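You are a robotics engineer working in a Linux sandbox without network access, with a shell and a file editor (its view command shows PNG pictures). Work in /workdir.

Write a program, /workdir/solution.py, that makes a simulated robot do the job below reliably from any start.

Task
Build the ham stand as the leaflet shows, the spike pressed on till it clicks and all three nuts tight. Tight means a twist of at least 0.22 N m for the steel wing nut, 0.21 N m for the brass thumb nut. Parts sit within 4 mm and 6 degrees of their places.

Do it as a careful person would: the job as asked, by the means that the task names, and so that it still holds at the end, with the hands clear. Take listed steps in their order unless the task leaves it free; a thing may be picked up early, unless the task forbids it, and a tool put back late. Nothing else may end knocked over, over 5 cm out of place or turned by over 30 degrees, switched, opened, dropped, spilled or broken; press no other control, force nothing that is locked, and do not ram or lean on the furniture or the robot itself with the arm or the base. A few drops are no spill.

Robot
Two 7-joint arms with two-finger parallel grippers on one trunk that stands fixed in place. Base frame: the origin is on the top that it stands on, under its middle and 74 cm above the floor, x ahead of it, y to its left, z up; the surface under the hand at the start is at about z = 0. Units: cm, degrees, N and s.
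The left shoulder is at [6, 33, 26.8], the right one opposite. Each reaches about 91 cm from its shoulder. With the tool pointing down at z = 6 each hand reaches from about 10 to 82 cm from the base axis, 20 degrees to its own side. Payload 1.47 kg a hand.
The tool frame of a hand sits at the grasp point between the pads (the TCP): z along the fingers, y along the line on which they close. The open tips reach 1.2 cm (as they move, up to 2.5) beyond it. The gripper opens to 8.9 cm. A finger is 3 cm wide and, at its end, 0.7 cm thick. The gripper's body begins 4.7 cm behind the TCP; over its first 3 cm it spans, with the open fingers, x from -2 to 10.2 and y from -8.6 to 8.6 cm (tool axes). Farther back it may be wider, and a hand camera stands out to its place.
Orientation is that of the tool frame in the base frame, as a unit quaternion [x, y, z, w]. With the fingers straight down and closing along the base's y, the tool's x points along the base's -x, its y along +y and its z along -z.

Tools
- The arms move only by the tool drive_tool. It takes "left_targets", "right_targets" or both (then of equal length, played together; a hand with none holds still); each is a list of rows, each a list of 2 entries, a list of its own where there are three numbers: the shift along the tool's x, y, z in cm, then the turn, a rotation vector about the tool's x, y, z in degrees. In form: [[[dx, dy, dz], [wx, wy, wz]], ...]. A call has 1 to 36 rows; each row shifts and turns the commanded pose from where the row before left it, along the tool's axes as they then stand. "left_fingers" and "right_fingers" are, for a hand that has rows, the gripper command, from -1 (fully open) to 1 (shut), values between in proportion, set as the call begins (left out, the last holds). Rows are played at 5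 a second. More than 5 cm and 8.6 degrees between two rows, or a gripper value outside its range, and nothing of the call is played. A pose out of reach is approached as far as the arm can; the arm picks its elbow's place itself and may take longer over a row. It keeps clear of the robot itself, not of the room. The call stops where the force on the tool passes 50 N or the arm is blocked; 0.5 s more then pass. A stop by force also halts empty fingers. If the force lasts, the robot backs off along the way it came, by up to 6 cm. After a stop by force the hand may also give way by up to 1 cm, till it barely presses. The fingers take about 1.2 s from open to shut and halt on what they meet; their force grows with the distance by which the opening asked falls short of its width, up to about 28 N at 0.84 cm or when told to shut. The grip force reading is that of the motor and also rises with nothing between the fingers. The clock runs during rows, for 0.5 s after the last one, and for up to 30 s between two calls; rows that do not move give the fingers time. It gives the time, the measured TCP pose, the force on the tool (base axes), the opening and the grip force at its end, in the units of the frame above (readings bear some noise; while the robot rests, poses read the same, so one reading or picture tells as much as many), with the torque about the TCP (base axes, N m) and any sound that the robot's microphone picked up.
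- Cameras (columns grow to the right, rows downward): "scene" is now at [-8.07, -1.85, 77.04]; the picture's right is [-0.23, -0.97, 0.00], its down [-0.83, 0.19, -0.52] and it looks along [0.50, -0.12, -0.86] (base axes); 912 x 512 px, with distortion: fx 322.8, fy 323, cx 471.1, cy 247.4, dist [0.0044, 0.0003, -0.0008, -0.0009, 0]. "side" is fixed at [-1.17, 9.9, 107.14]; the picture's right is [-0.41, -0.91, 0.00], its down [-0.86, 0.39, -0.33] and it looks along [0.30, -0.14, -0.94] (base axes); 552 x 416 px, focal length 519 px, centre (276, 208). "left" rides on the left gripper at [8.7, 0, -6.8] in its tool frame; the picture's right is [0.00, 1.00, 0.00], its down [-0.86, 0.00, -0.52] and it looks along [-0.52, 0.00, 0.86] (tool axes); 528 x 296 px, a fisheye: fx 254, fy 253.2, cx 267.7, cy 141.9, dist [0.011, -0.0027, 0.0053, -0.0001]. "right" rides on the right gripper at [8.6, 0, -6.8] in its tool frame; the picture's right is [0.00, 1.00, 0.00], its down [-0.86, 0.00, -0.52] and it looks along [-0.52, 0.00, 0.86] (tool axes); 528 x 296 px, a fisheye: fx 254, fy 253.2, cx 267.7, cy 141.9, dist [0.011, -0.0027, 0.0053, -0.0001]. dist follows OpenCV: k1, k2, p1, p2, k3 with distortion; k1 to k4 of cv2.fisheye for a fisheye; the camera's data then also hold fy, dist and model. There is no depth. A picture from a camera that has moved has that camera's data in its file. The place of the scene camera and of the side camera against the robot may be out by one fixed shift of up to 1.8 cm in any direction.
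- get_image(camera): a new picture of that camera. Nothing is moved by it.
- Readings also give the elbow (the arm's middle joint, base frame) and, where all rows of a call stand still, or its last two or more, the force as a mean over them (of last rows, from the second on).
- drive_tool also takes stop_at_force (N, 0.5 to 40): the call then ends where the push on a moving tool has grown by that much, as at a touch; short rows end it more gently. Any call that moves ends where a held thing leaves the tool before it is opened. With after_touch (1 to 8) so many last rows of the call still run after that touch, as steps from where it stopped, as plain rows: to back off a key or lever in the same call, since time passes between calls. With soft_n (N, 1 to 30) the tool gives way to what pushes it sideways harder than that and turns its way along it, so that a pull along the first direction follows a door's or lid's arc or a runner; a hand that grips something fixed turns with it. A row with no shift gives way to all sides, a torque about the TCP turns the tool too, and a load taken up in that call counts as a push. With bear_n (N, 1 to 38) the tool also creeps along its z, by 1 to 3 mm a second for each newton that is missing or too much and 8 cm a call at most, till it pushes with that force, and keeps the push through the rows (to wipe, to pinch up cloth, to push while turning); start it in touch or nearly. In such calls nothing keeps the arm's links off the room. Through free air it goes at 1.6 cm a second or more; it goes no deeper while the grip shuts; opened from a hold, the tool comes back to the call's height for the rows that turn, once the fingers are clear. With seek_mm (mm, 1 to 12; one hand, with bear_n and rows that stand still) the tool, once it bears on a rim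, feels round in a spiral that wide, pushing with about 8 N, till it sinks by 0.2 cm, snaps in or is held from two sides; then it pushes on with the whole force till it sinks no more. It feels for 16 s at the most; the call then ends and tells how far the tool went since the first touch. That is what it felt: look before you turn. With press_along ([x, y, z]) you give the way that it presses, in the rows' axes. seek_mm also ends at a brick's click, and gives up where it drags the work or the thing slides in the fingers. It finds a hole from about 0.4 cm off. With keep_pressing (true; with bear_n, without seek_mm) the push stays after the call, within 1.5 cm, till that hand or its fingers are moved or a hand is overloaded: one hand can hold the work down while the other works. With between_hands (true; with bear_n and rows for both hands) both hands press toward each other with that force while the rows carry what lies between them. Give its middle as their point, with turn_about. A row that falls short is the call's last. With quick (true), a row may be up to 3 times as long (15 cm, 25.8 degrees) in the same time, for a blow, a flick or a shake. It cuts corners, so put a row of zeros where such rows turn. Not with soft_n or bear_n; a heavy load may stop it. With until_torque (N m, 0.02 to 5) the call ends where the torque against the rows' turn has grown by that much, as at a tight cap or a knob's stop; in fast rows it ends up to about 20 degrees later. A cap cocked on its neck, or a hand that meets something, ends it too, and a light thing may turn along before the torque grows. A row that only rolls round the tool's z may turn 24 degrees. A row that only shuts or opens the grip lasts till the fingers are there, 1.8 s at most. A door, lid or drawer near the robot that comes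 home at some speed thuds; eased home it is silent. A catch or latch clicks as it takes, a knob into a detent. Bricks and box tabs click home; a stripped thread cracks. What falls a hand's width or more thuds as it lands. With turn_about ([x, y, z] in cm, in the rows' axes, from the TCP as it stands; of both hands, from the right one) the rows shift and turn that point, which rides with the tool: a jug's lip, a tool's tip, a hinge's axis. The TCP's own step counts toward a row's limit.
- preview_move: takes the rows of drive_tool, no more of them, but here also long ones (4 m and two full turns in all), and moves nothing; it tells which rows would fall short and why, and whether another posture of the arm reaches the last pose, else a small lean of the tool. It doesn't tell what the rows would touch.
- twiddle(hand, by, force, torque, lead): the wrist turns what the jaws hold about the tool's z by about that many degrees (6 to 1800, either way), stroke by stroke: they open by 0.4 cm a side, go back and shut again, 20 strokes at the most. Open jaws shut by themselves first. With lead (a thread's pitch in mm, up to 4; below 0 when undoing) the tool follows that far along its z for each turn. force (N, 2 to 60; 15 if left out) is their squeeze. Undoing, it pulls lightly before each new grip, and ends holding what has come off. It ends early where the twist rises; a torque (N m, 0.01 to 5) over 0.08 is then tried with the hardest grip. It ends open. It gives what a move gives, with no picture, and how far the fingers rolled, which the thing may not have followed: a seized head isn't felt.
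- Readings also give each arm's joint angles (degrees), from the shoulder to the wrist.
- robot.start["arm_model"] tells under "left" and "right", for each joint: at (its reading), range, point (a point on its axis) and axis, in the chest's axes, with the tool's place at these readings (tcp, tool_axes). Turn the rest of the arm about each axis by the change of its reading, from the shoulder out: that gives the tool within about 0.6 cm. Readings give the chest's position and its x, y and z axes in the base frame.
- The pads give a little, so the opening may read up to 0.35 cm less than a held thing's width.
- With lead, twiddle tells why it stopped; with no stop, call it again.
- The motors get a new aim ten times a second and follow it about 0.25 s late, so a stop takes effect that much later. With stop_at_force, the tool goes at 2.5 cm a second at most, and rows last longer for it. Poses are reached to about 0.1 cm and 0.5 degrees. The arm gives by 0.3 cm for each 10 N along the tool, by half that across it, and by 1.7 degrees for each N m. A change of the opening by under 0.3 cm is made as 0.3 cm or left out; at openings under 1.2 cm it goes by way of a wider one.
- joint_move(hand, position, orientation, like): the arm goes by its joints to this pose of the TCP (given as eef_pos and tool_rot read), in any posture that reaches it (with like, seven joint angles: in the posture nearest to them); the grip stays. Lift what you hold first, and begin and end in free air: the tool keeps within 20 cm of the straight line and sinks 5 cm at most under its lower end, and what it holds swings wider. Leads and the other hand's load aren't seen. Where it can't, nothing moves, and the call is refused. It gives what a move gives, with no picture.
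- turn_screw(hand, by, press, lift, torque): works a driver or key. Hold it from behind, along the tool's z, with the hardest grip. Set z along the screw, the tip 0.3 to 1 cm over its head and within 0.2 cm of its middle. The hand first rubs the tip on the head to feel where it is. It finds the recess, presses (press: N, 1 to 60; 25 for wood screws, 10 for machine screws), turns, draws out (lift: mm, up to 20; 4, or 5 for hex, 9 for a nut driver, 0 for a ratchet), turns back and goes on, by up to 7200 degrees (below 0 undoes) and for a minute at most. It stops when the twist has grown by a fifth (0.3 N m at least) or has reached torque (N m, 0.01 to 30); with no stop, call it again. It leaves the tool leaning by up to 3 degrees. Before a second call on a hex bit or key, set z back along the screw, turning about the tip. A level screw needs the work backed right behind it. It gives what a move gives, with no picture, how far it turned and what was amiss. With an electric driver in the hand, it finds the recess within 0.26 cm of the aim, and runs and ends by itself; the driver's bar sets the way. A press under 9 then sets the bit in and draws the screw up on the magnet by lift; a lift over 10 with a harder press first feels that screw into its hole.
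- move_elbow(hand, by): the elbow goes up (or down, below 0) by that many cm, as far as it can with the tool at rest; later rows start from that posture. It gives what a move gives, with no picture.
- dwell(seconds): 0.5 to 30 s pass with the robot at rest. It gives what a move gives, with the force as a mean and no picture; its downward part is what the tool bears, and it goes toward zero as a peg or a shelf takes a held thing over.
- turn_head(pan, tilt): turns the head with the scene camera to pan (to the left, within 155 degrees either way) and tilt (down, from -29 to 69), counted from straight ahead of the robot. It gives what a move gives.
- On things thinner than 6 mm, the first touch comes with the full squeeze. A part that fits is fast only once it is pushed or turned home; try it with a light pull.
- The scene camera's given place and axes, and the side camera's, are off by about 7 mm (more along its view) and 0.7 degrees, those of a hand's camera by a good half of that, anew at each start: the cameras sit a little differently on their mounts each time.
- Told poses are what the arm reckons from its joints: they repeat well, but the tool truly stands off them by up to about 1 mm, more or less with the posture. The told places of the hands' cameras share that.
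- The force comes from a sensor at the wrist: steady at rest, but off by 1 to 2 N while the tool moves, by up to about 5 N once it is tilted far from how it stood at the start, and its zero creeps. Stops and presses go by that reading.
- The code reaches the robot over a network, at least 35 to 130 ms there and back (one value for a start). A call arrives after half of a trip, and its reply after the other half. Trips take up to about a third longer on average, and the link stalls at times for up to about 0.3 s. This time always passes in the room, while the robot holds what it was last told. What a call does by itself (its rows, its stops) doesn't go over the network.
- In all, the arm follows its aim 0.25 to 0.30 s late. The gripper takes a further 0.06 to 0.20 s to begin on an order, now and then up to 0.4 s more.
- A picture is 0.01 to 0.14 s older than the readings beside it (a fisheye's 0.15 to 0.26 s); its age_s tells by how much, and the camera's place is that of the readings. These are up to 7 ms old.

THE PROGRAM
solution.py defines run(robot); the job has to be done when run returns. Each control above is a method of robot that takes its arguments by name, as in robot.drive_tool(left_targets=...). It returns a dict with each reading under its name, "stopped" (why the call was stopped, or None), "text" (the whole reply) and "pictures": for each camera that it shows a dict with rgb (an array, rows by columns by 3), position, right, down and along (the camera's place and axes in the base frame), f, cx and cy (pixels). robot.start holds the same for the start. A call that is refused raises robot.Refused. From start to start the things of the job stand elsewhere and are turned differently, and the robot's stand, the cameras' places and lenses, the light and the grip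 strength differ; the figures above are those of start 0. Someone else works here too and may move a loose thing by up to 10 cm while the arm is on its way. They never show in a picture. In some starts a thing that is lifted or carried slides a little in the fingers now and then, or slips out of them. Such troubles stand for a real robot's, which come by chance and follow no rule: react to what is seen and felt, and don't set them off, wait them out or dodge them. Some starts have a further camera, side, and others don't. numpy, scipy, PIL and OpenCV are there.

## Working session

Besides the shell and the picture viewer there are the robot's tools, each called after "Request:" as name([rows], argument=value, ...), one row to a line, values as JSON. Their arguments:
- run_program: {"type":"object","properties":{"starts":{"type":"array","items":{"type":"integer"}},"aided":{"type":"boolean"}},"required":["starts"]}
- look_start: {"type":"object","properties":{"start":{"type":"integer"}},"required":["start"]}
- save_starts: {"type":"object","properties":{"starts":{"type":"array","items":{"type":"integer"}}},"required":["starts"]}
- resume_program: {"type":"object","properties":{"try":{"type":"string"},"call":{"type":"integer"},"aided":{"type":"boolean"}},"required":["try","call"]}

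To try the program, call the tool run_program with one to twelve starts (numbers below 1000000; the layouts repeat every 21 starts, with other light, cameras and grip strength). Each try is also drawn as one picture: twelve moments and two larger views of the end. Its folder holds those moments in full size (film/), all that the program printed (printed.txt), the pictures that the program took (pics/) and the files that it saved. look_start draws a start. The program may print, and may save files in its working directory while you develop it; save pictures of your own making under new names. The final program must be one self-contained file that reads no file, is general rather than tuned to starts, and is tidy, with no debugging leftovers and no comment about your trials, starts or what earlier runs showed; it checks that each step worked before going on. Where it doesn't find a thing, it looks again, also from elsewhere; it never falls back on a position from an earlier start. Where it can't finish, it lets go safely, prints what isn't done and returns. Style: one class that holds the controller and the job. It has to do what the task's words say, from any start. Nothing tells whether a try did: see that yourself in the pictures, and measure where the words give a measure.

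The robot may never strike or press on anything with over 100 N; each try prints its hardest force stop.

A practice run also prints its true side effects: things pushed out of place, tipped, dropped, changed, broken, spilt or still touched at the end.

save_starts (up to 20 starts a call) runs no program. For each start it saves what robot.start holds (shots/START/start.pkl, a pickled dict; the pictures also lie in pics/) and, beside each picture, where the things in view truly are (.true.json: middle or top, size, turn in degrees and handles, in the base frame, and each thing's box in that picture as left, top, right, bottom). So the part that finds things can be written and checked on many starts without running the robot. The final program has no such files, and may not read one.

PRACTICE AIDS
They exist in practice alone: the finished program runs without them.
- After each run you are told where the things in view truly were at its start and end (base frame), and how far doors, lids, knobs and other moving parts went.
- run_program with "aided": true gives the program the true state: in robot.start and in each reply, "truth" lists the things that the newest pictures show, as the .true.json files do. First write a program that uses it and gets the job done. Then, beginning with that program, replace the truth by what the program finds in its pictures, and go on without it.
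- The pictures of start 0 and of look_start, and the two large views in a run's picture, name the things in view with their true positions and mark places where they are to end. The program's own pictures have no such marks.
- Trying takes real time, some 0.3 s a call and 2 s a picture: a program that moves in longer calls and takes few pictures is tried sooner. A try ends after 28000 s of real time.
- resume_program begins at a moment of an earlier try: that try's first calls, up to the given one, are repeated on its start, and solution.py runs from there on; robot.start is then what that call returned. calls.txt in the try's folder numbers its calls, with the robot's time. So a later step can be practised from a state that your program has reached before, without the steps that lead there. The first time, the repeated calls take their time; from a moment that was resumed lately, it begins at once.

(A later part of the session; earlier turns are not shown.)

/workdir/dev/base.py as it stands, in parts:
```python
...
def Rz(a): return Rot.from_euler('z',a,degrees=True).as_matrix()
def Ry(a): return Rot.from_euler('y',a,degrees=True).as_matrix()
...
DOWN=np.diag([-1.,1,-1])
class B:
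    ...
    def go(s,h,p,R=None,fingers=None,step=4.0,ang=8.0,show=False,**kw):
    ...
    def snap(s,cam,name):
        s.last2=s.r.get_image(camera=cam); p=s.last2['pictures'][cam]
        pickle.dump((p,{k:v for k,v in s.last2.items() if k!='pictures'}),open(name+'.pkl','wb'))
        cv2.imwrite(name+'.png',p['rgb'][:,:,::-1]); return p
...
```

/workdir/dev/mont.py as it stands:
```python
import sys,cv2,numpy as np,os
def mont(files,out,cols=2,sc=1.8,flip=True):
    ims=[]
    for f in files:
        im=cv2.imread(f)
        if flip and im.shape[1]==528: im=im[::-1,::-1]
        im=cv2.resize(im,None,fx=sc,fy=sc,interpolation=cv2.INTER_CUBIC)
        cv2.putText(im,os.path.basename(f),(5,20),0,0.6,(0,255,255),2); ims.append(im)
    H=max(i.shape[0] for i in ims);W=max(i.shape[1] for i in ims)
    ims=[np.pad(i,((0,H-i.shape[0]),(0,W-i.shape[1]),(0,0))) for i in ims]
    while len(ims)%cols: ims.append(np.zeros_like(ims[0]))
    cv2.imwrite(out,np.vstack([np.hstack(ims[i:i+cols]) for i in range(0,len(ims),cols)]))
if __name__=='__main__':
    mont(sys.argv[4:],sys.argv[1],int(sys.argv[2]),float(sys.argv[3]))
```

View /workdir/tmp/a.png

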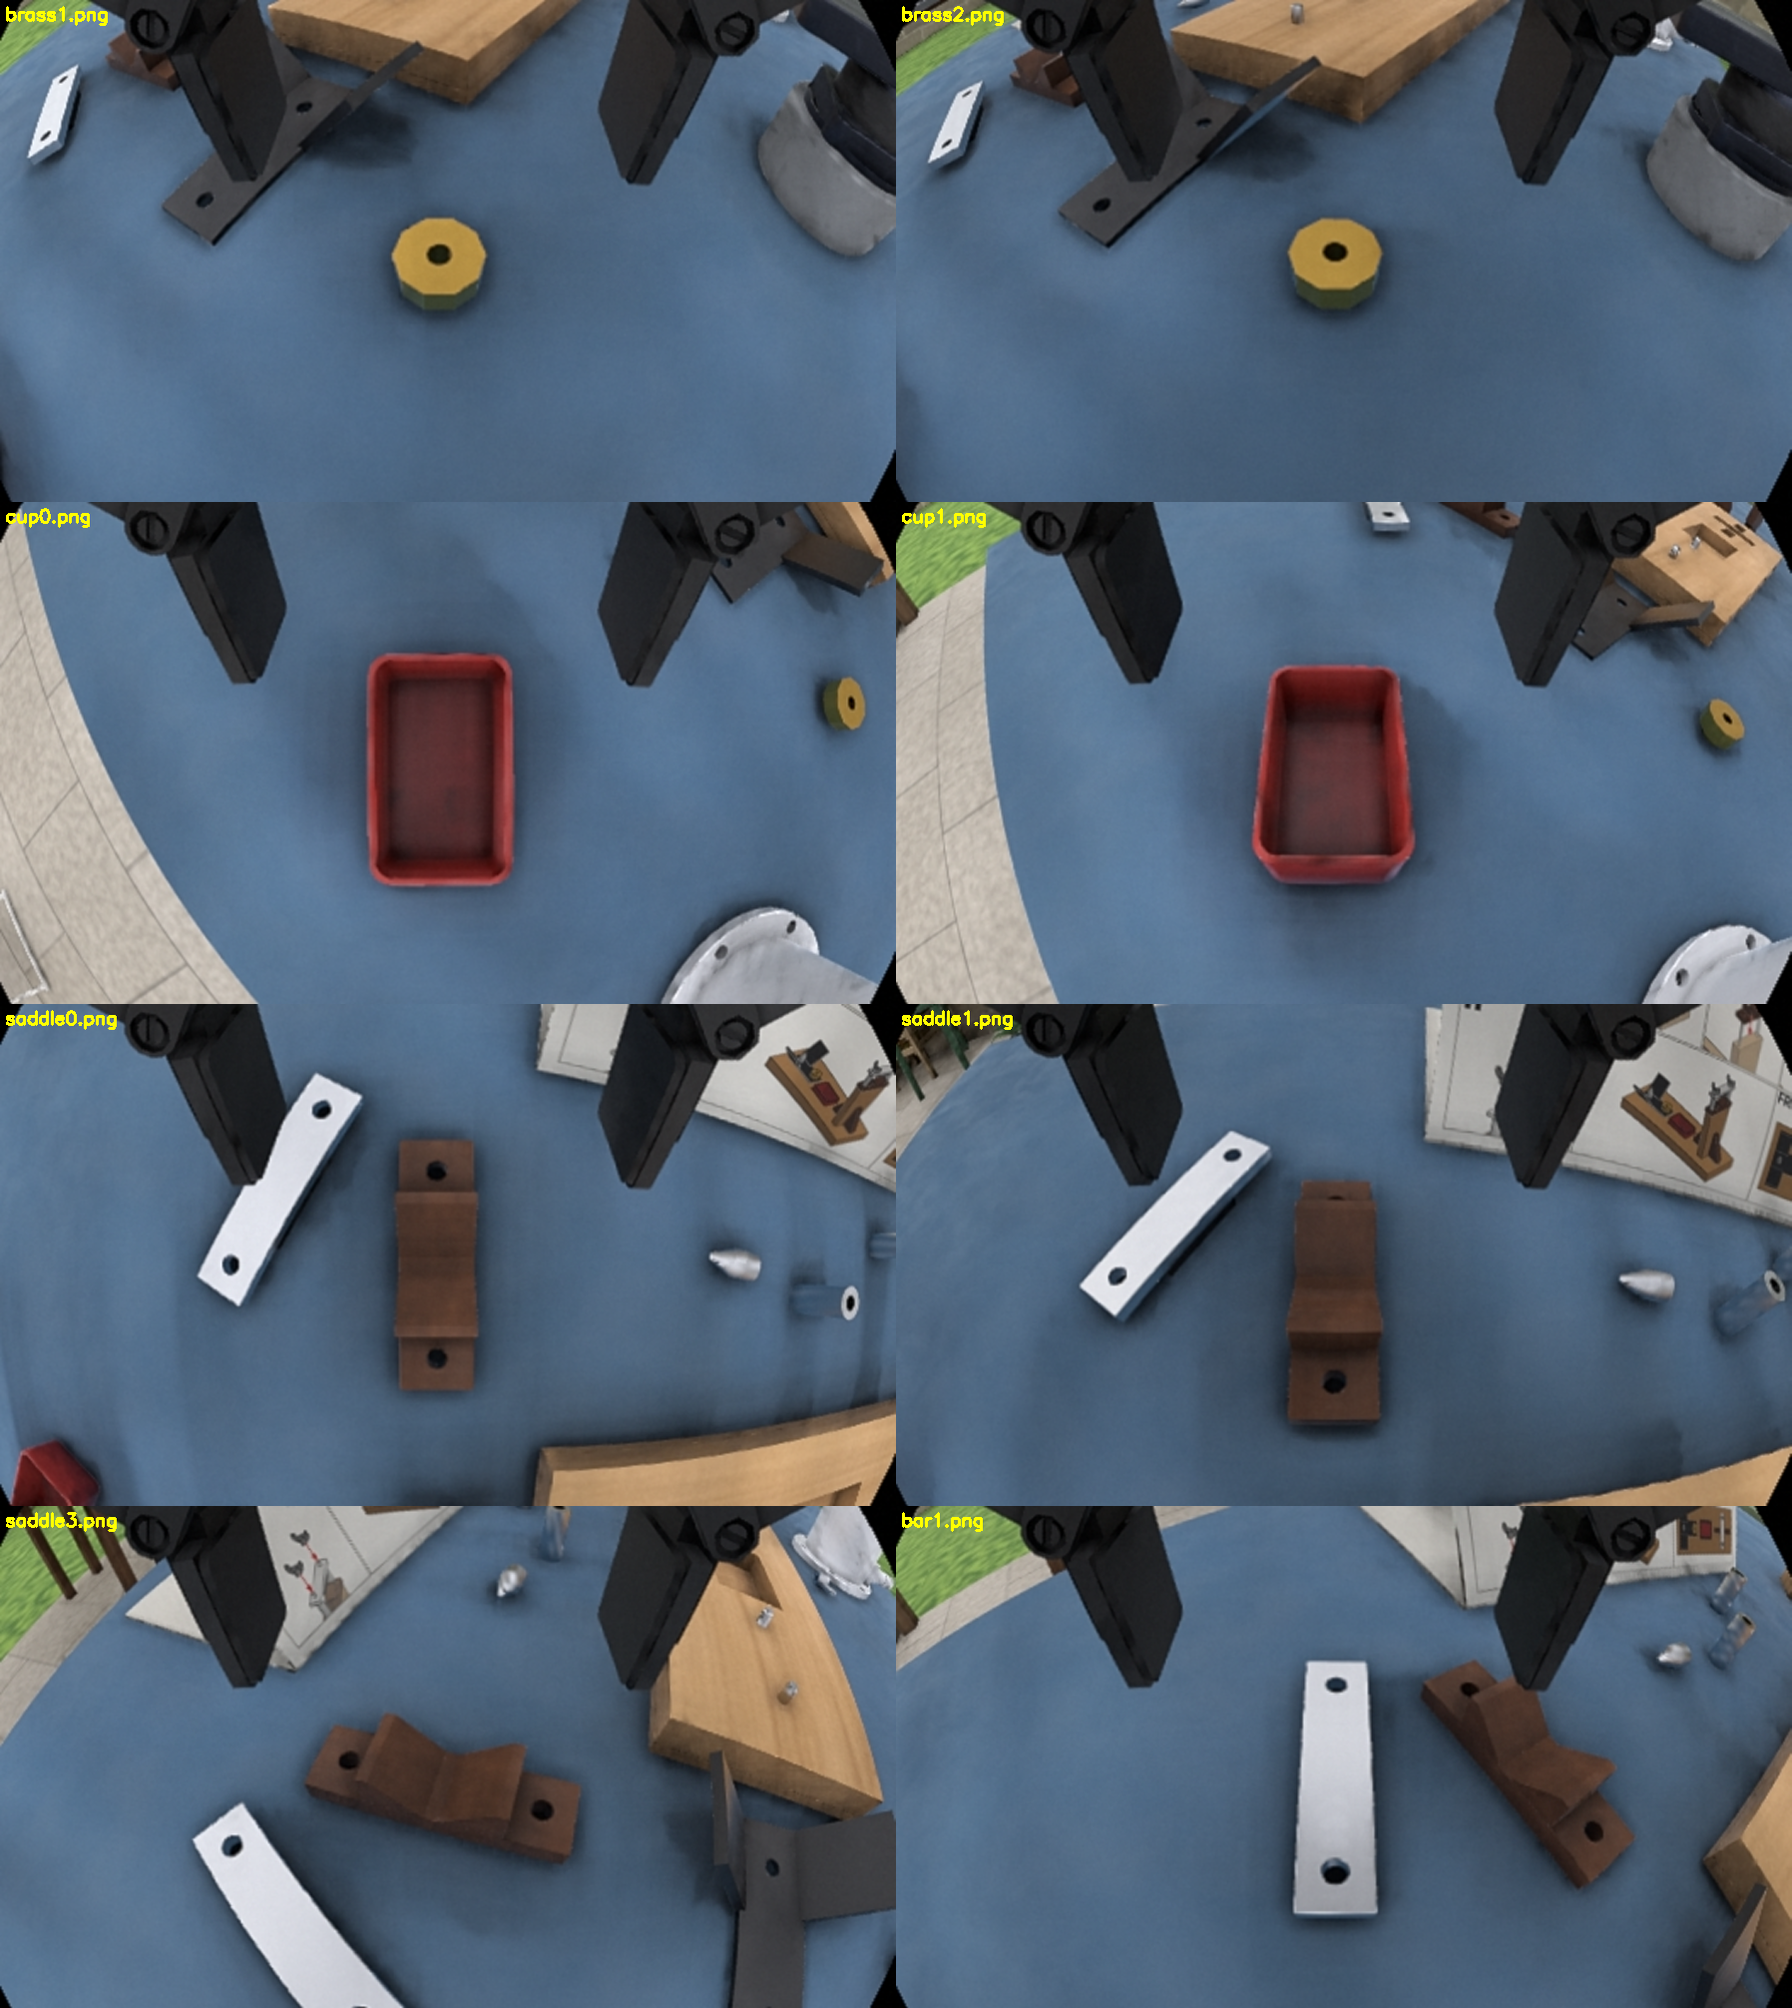

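View /workdir/tmp/b.png

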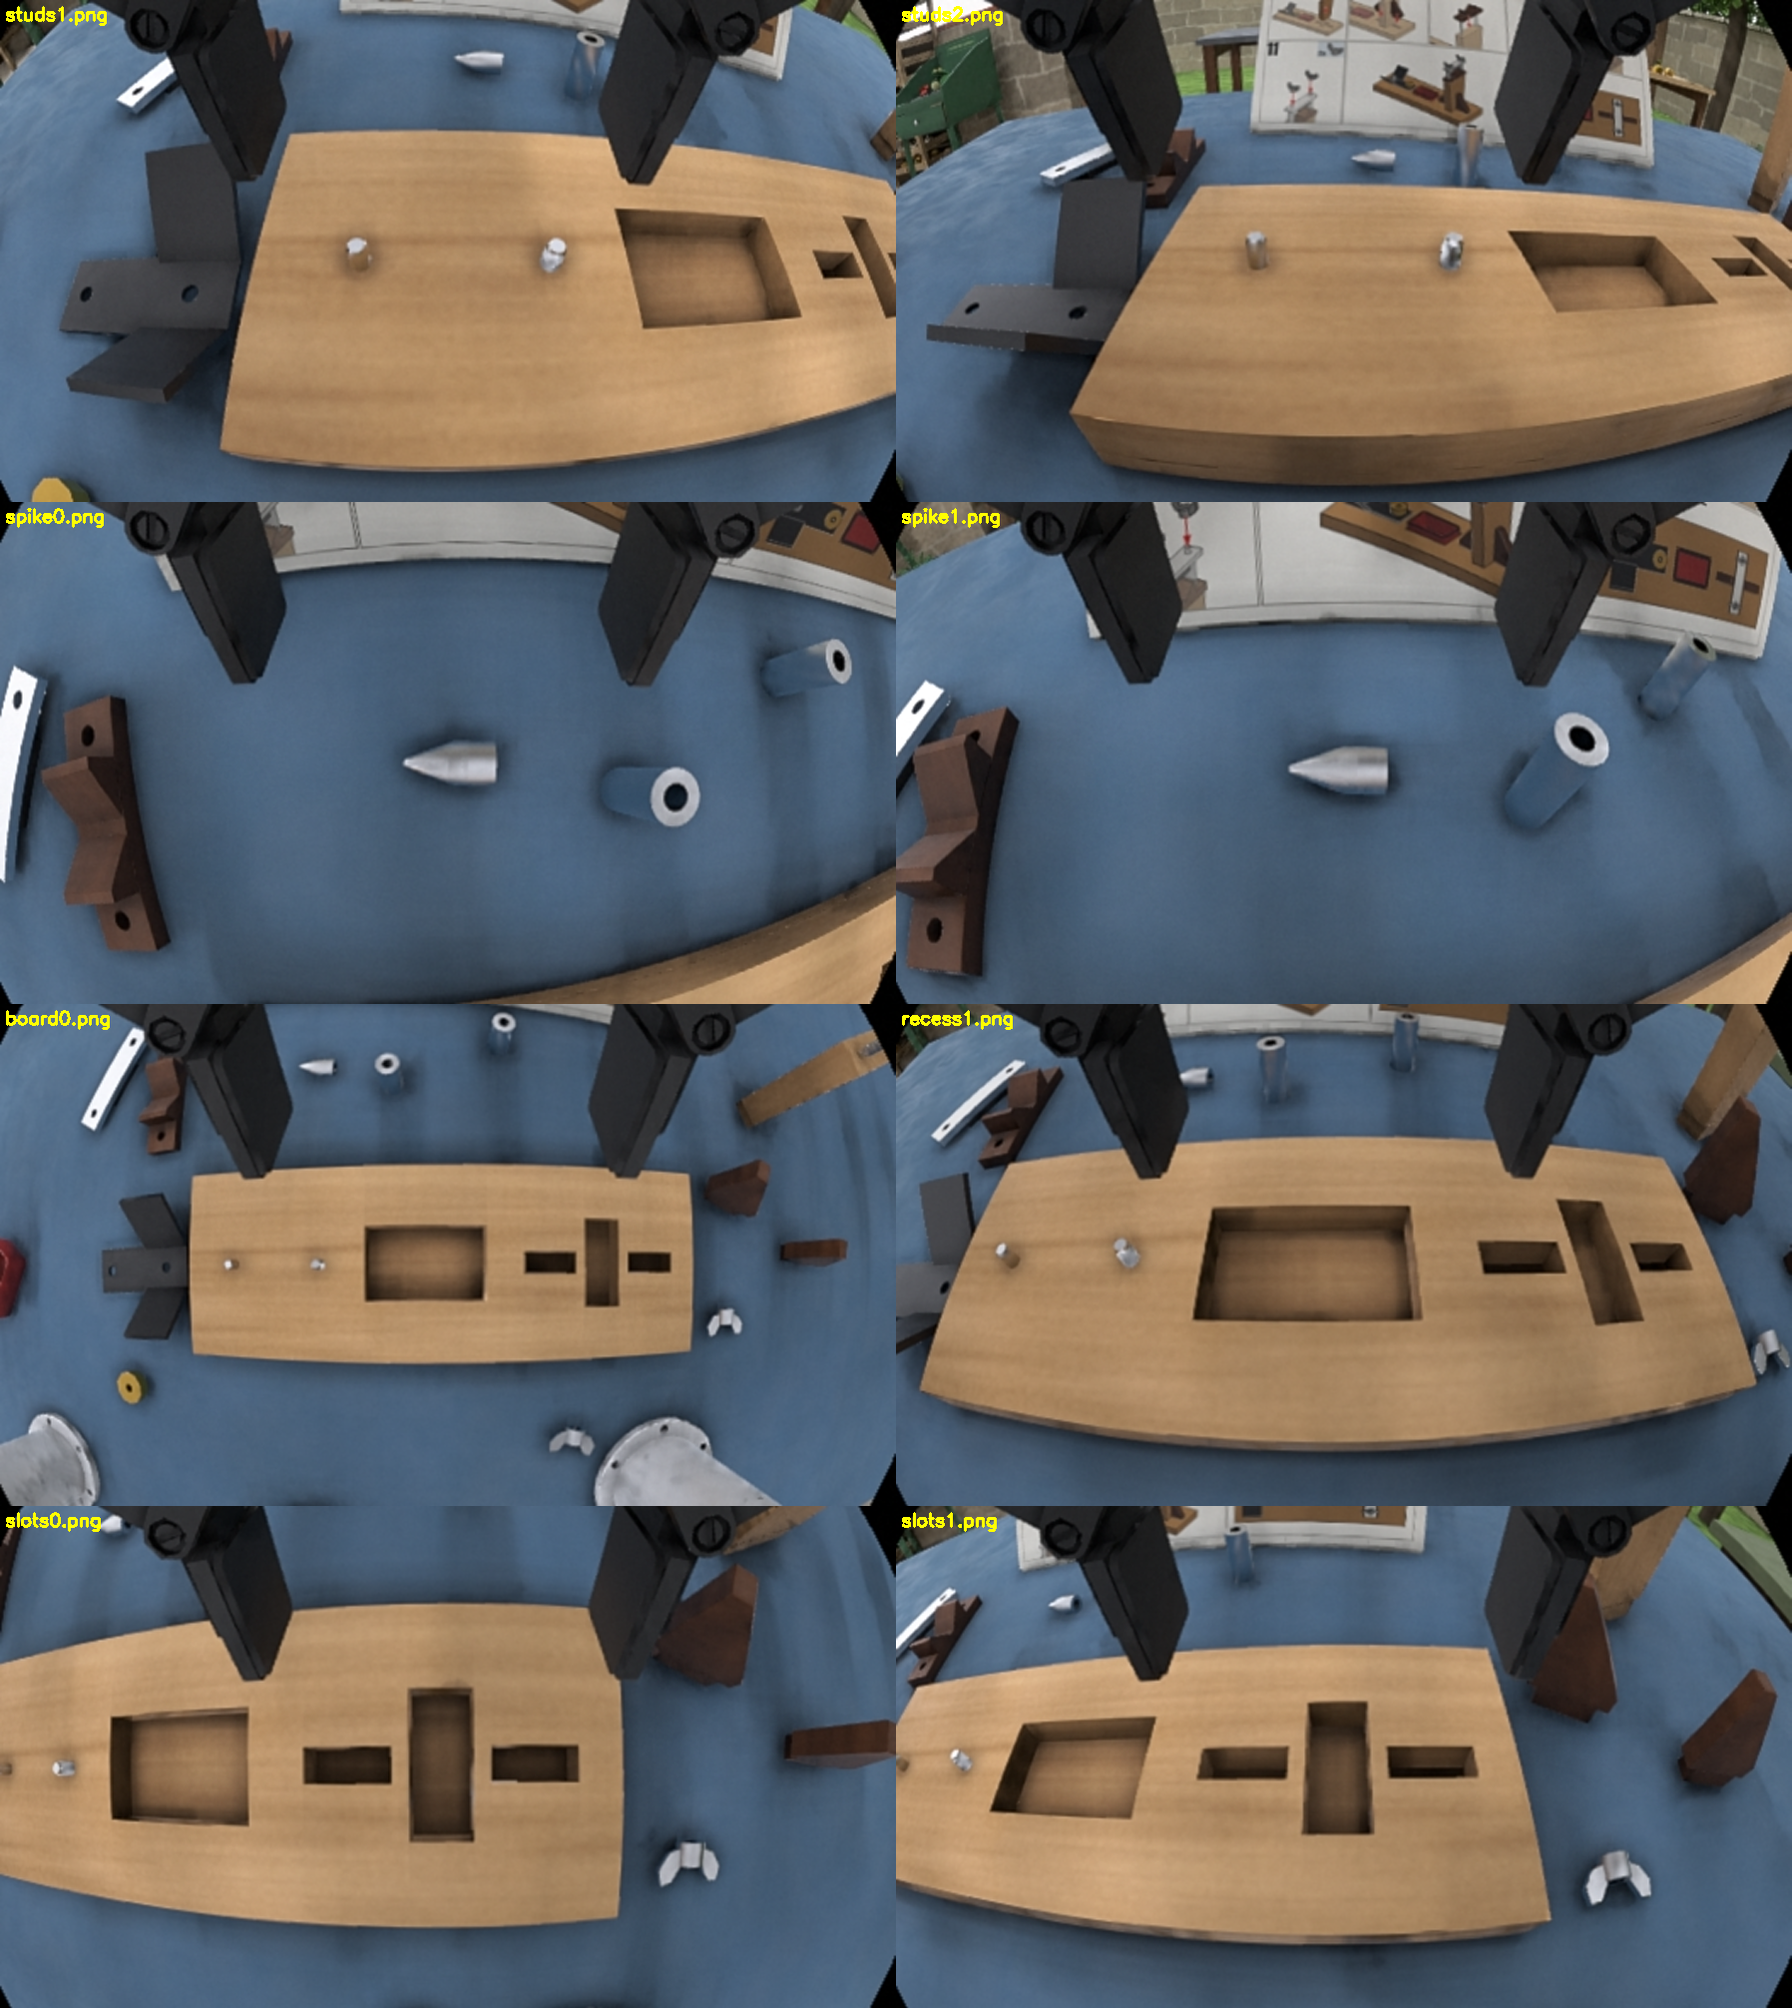

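View /workdir/tmp/c.png

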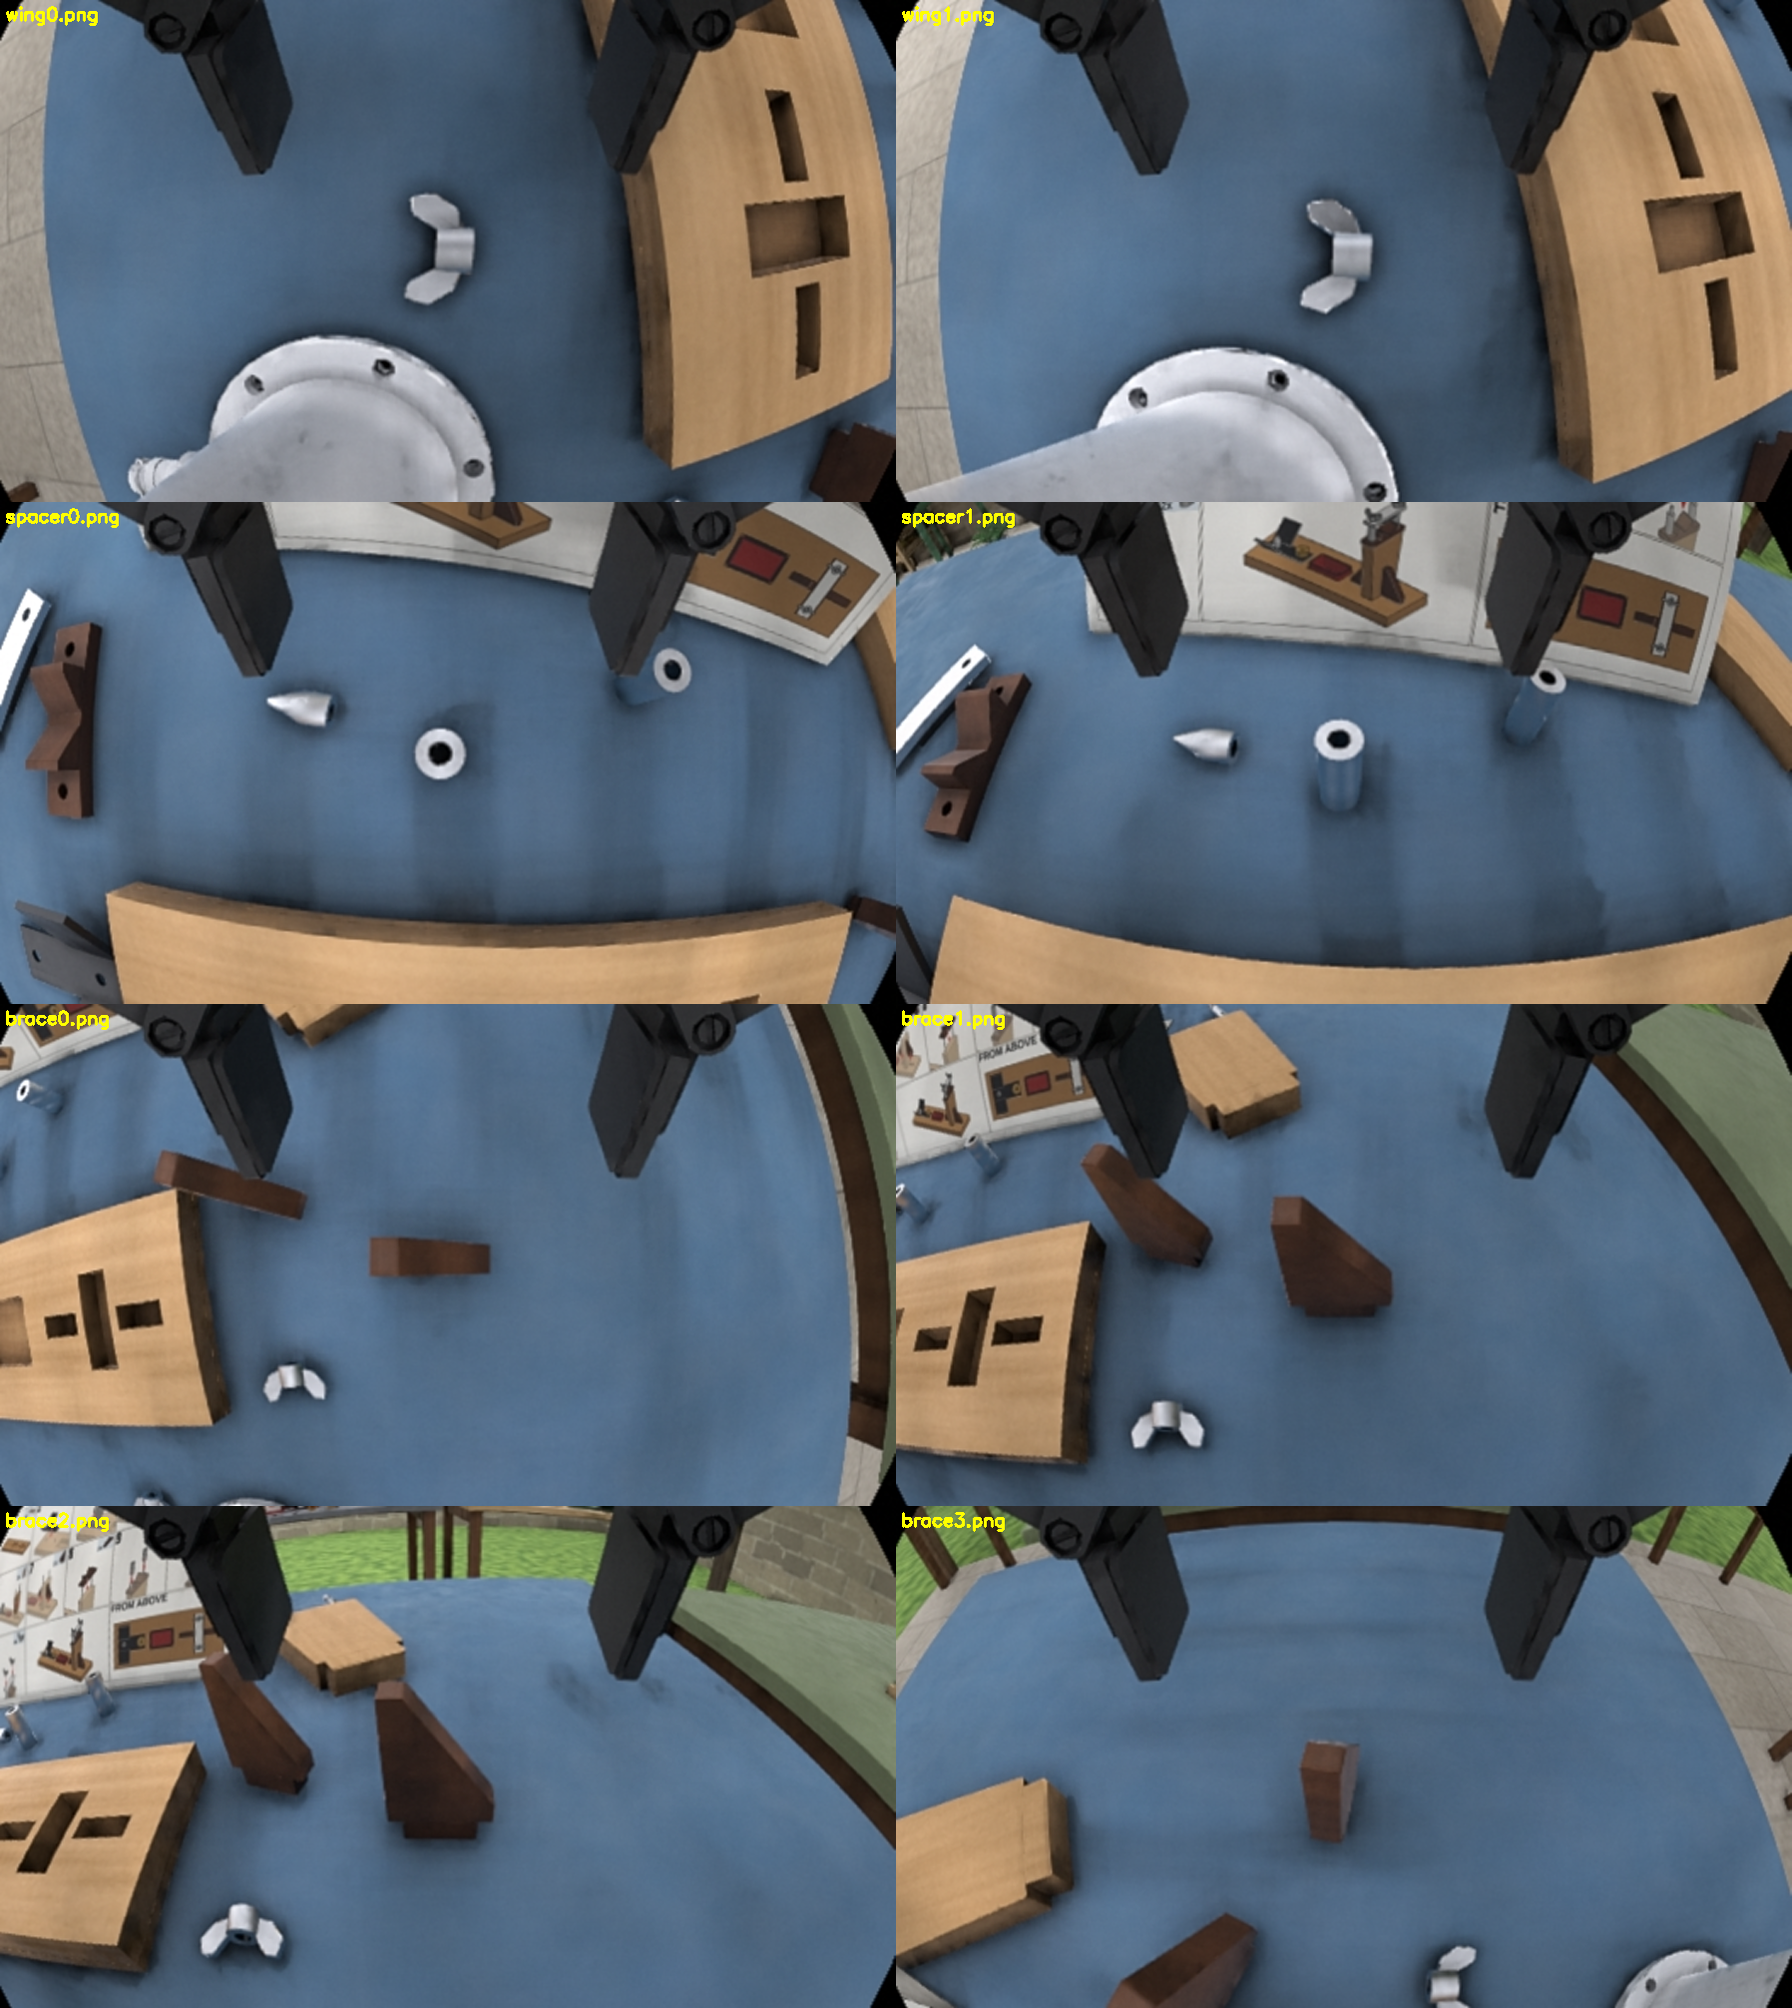

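```bash
cd /workdir; cat > dev/e3.py <<'EOF'
import os
def run(robot):
    b=B(robot); t0=time.time()
    print(os.getcwd(), os.path.exists('/workdir/dev/base.py'), os.cpu_count())
    # small move behaviour
    for d in [0,0,0.05,0.05,0.05,0.05,-0.05,-0.05,-0.05,-0.05,0.2,0,-0.2,0]:
        b.last=robot.drive_tool(right_targets=[[[d,0,0],[0,0,0]]]); print(d,b.last['right_eef_pos'],b.last['right_tool_rot'],b.last['time'])
    b.last=robot.dwell(seconds=1); print(b.last['right_eef_pos'],b.last['right_tool_rot'],b.last['time'])
    print('real',time.time()-t0)
    r=robot.preview_move(right_targets=[[[0,0,10],[0,0,0]],[[0,0,0],[0,0,-150]],[[-60,0,0],[0,0,0]]]); print(r)
    q=Rot.from_matrix(Rz(180)@DOWN).as_quat().tolist()
    b.last=robot.joint_move(hand='right',position=[36,-10,30],orientation=q,like=[35,-10,0,120,0,70,0]); print(b.last['text'])
    print('real',time.time()-t0)
    # look at right gripper by left camera, from its side
    R=Rz(-90)@Ry(-59)@DOWN
    c=np.array([8.65,0,-6.8]); al=np.array([-0.516,0,0.857])
    p=np.array([38,-10,38])-R@(c+al*27)
    b.last=robot.joint_move(hand='left',position=p.tolist(),orientation=Rot.from_matrix(R).as_quat().tolist()); print(b.last['text'])
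    b.snap('left','g_side_open')
    print('real',time.time()-t0)
    for f in (-0.5,0,0.25,0.5,0.75,1):
        b.last=robot.drive_tool(right_targets=[[[0,0,0],[0,0,0]]],right_fingers=f); print(f,b.last['right_width'],b.last['right_grip_force'],b.last['time'])
        robot.dwell(seconds=0.5)
        b.snap('right',f'own{f}')
        if f in(0.25,1): b.snap('left',f'g_side{f}')
    b.go('right',[36,-10,30],Rz(270)@DOWN); b.snap('left','g_back1')
    for f in (0.25,-1):
        b.last=robot.drive_tool(right_targets=[[[0,0,0],[0,0,0]]],right_fingers=f); robot.dwell(seconds=0.5); b.snap('left',f'g_back{f}')
    b.go('right',[36,-10,30],Rz(180)@DOWN)
    b.go('right',[36,-10,30],Rz(90)@DOWN); b.snap('left','g_front')
    b.snap('right','own-1')
    print('real',time.time()-t0)
EOF
cat dev/base.py dev/e3.py > solution.py
```

```text
(no output)
```

Request:
run_program(starts=[0])

```text
start 0: the program ran to its end; ended at 51 s after 51 calls; force stops 0; side effects: none; picture: runs/005_start0/film.png
truly, at the start (base frame, cm): ham stand board middle [27.6, -13.5, 2.2], turned -93.0 degrees; wooden upright middle [42.4, -47.9, 12.2], turned 22.0 degrees; dark brace middle [32.4, -40.3, 4.6], turned -115.0 degrees; steel spacer middle [43.2, -10.1, 2.2], turned -20.0 degrees; dark brace middle [26.6, -50.1, 4.6], turned -101.0 degrees; steel spacer middle [46.7, -19.5, 2.2], turned -93.0 degrees; hoof saddle middle [45.3, 12.4, 1.5], turned -90.0 degrees; clamp bar middle [49.0, 20.0, 0.8], turned 59.0 degrees; red drip cup middle [28.4, 39.4, 1.7], turned 144.0 degrees; black cradle middle [28.5, 15.1, 2.3], turned 90.0 degrees; steel wing nut middle [20.8, -39.6, 0.9], turned -94.0 degrees; steel wing nut middle [11.7, -24.1, 0.9], turned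 -103.0 degrees; brass thumb nut middle [17.1, 17.1, 0.9], turned -95.0 degrees; blunt spike middle [45.5, -3.5, 0.8], turned 79.0 degrees; leaflet middle [61.8, -14.9, 13.3], turned -98.0 degrees
truly, at the end (base frame, cm): ham stand board middle [27.6, -13.5, 2.2], turned -93.0 degrees; wooden upright middle [42.4, -47.9, 12.2], turned 22.0 degrees; dark brace middle [32.4, -40.3, 4.6], turned -115.0 degrees; steel spacer middle [43.2, -10.1, 2.2], turned -20.0 degrees; dark brace middle [26.6, -50.1, 4.6], turned -101.0 degrees; steel spacer middle [46.7, -19.5, 2.2], turned -93.0 degrees; hoof saddle middle [45.3, 12.4, 1.5], turned -90.0 degrees; clamp bar middle [49.0, 20.0, 0.8], turned 59.0 degrees; red drip cup middle [28.4, 39.4, 1.7], turned 144.0 degrees; black cradle middle [28.5, 15.1, 2.3], turned 90.0 degrees; steel wing nut middle [20.8, -39.6, 0.9], turned -94.0 degrees; steel wing nut middle [11.7, -24.1, 0.9], turned -103.0 degrees; brass thumb nut middle [17.1, 17.1, 0.9], turned -95.0 degrees; blunt spike middle [45.5, -3.5, 0.8], turned 79.0 degrees; leaflet middle [61.8, -14.9, 13.3], turned -98.0 degrees
1, 1.0, 0.0, 0.0] 12.7
real 10.2105233669281
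{'stopped': None, 'text': 'right hand would fall short: row 2, 3 (row 2: joint 2, 7 at its end (1 is at the shoulder); short by 0.1 cm and 54.0 degrees; another posture of the arm reaches the last pose)', 'right hand would fall short': 'row 2, 3 (row 2: joint 2, 7 at its end (1 is at the shoulder); short by 0.1 cm and 54.0 degrees; another posture of the arm reaches the last pose)', 'pictures': {}}
time: 16.8
left_eef_pos: [41.49, 20.55, 27.55]
left_tool_rot: [0.0, 1.0, 0.0, -0.001]
left_ft_force: [0.2, 0.0, 0.2]
left_wrist_torque: [0.01, 0.03, 0.0]
left_width: 8.89
left_grip_force: 0.1
left_joint angles: [37.9, -20.5, -16.2, 128.7, -5.9, 71.2, -155.4]
left_elbow: [2.49, 37.5, 56.0]
right_eef_pos: [35.96, -10.0, 29.99]
right_tool_rot: [1.0, 0.001, 0.002, 0.002]
right_ft_force: [-0.2, 0.0, 0.2]
right_wrist_torque: [-0.01, -0.04, 0.01]
right_width: 8.89
right_grip_force: 0.1
right_joint angles: [10.6, -21.6, 22.8, 124.7, 8.2, 75.4, 29.8]
right_elbow: [-0.59, -32.2, 55.8]
chest position: [0.01, 0.0, 26.78]
chest axes: [[1.0, 0.0, 0.0], [0.0, 1.0, 0.0], [0.0, 0.0, 1.0]]
head pan, tilt: [-13.1, 58.9]
real 13.856359481811523
time: 22.2
left_eef_pos: [38.01, 6.7, 41.95]
left_tool_rot: [0.616, 0.616, -0.347, 0.347]
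left_ft_force: [1.0, -1.3, -0.3]
left_wrist_torque: [0.06, 0.07, -0.12]
left_width: 8.89
left_grip_force: 0.1
left_joint angles: [5.9, -30.0, 4.8, 131.7, 62.9, 75.9, 84.5]
left_elbow: [-4.09, 33.59, 54.81]
right_eef_pos: [35.96, -10.0, 30.01]
right_tool_rot: [1.0, 0.002, 0.002, 0.002]
right_ft_force: [0.0, 0.1, 0.1]
right_wrist_torque: [-0.02, 0.0, 0.01]
right_width: 8.89
right_grip_force: 0.1
right_joint angles: [10.6, -21.6, 22.8, 124.7, 8.2, 75.4, 29.7]
right_elbow: [-0.59, -32.2, 55.8]
chest position: [0.01, 0.0, 26.78]
chest axes: [[1.0, 0.0, 0.0], [0.0, 1.0, 0.0], [0.0, 0.0, 1.0]]
head pan, tilt: [-13.1, 58.9]
real 19.7015540599823
-0.5 6.68 0.0 23.7
0 4.47 0.0 26.0
0.25 3.28 0.0 28.3
0.5 2.21 0.1 30.5
0.75 1.09 0.2 32.9
1 0.0 23.1 35.0
right goal [ 36. -10.  30.] err [0.02 0.   0.01] [0.243 0.081 0.081] F [0.2, 0.1, 0.2] w 0.0 [24.9, -19.8, 10.7, 124.6, 3.9, 75.1, -56.0] t 39.2
right goal [ 36. -10.  30.] err [-0.01 -0.01 -0.03] [ 0.344 -0.     0.344] F [0.2, 0.0, 0.1] w 8.89 [11.1, -21.5, 22.2, 124.8, 8.5, 75.3, 30.1] t 47.9
right goal [ 36. -10.  30.] err [ 0.02  0.   -0.01] [-0.162  0.    -0.324] F [-0.1, -0.1, 0.0] w 8.89 [-6.7, -25.1, 36.4, 124.2, 15.1, 77.1, 113.3] t 50.9
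real 51.623369455337524
```

```bash
cd /workdir; d=$(ls -d runs/* | tail -1); grep -v -E "^(chest|head|left_(ft|wr|wi|gr)|right_(ft|wr|wi|gr))" $d/printed.txt | cut -c1-900 | head -70; python3 dev/mont.py tmp/a.png 2 1.7 $d/g_side_open.png $d/g_side1.png $d/g_back1.png $d/g_back-1.png $d/g_front.png $d/own1.png
```

```text
/workdir/runs/005_start0 True 2
0 [36.54, -14.11, 32.96] [0.0, 1.0, 0.0, 0.0] 0.8
0 [36.54, -14.11, 32.96] [0.0, 1.0, 0.0, 0.0] 1.6
0.05 [36.54, -14.11, 32.96] [0.0, 1.0, 0.0, 0.0] 2.4
0.05 [36.43, -14.07, 32.96] [0.001, 1.0, 0.0, 0.0] 3.2
0.05 [36.44, -14.07, 32.96] [0.001, 1.0, 0.0, 0.0] 4.0
0.05 [36.32, -14.06, 32.96] [0.0, 1.0, 0.0, 0.0] 4.8
-0.05 [36.33, -14.06, 32.97] [0.001, 1.0, 0.0, 0.0] 5.5
-0.05 [36.43, -14.09, 32.95] [0.001, 1.0, 0.0, 0.0] 6.3
-0.05 [36.42, -14.09, 32.95] [0.001, 1.0, 0.0, 0.0] 7.1
-0.05 [36.53, -14.1, 32.95] [0.001, 1.0, 0.0, 0.0] 7.9
0.2 [36.3, -14.04, 32.95] [0.001, 1.0, 0.0, 0.0] 8.7
0 [36.31, -14.04, 32.96] [0.001, 1.0, 0.0, 0.0] 9.5
-0.2 [36.53, -14.09, 32.98] [0.001, 1.0, 0.0, 0.0] 10.3
0 [36.52, -14.09, 32.97] [0.001, 1.0, 0.0, 0.0] 11.1
[36.52, -14.09, 32.97] [0.001, 1.0, 0.0, 0.0] 12.7
real 10.2105233669281
{'stopped': None, 'text': 'right hand would fall short: row 2, 3 (row 2: joint 2, 7 at its end (1 is at the shoulder); short by 0.1 cm and 54.0 degrees; another posture of the arm reaches the last pose)', 'right hand would fall short': 'row 2, 3 (row 2: joint 2, 7 at its end (1 is at the shoulder); short by 0.1 cm and 54.0 degrees; another posture of the arm reaches the last pose)', 'pictures': {}}
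time: 16.8
left_eef_pos: [41.49, 20.55, 27.55]
left_tool_rot: [0.0, 1.0, 0.0, -0.001]
left_joint angles: [37.9, -20.5, -16.2, 128.7, -5.9, 71.2, -155.4]
left_elbow: [2.49, 37.5, 56.0]
right_eef_pos: [35.96, -10.0, 29.99]
right_tool_rot: [1.0, 0.001, 0.002, 0.002]
right_joint angles: [10.6, -21.6, 22.8, 124.7, 8.2, 75.4, 29.8]
right_elbow: [-0.59, -32.2, 55.8]
real 13.856359481811523
time: 22.2
left_eef_pos: [38.01, 6.7, 41.95]
left_tool_rot: [0.616, 0.616, -0.347, 0.347]
left_joint angles: [5.9, -30.0, 4.8, 131.7, 62.9, 75.9, 84.5]
left_elbow: [-4.09, 33.59, 54.81]
right_eef_pos: [35.96, -10.0, 30.01]
right_tool_rot: [1.0, 0.002, 0.002, 0.002]
right_joint angles: [10.6, -21.6, 22.8, 124.7, 8.2, 75.4, 29.7]
right_elbow: [-0.59, -32.2, 55.8]
real 19.7015540599823
-0.5 6.68 0.0 23.7
0 4.47 0.0 26.0
0.25 3.28 0.0 28.3
0.5 2.21 0.1 30.5
0.75 1.09 0.2 32.9
1 0.0 23.1 35.0
right goal [ 36. -10.  30.] err [0.02 0.   0.01] [0.243 0.081 0.081] F [0.2, 0.1, 0.2] w 0.0 [24.9, -19.8, 10.7, 124.6, 3.9, 75.1, -56.0] t 39.2
right goal [ 36. -10.  30.] err [-0.01 -0.01 -0.03] [ 0.344 -0.     0.344] F [0.2, 0.0, 0.1] w 8.89 [11.1, -21.5, 22.2, 124.8, 8.5, 75.3, 30.1] t 47.9
right goal [ 36. -10.  30.] err [ 0.02  0.   -0.01] [-0.162  0.    -0.324] F [-0.1, -0.1, 0.0] w 8.89 [-6.7, -25.1, 36.4, 124.2, 15.1, 77.1, 113.3] t 50.9
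real 51.623369455337524
```

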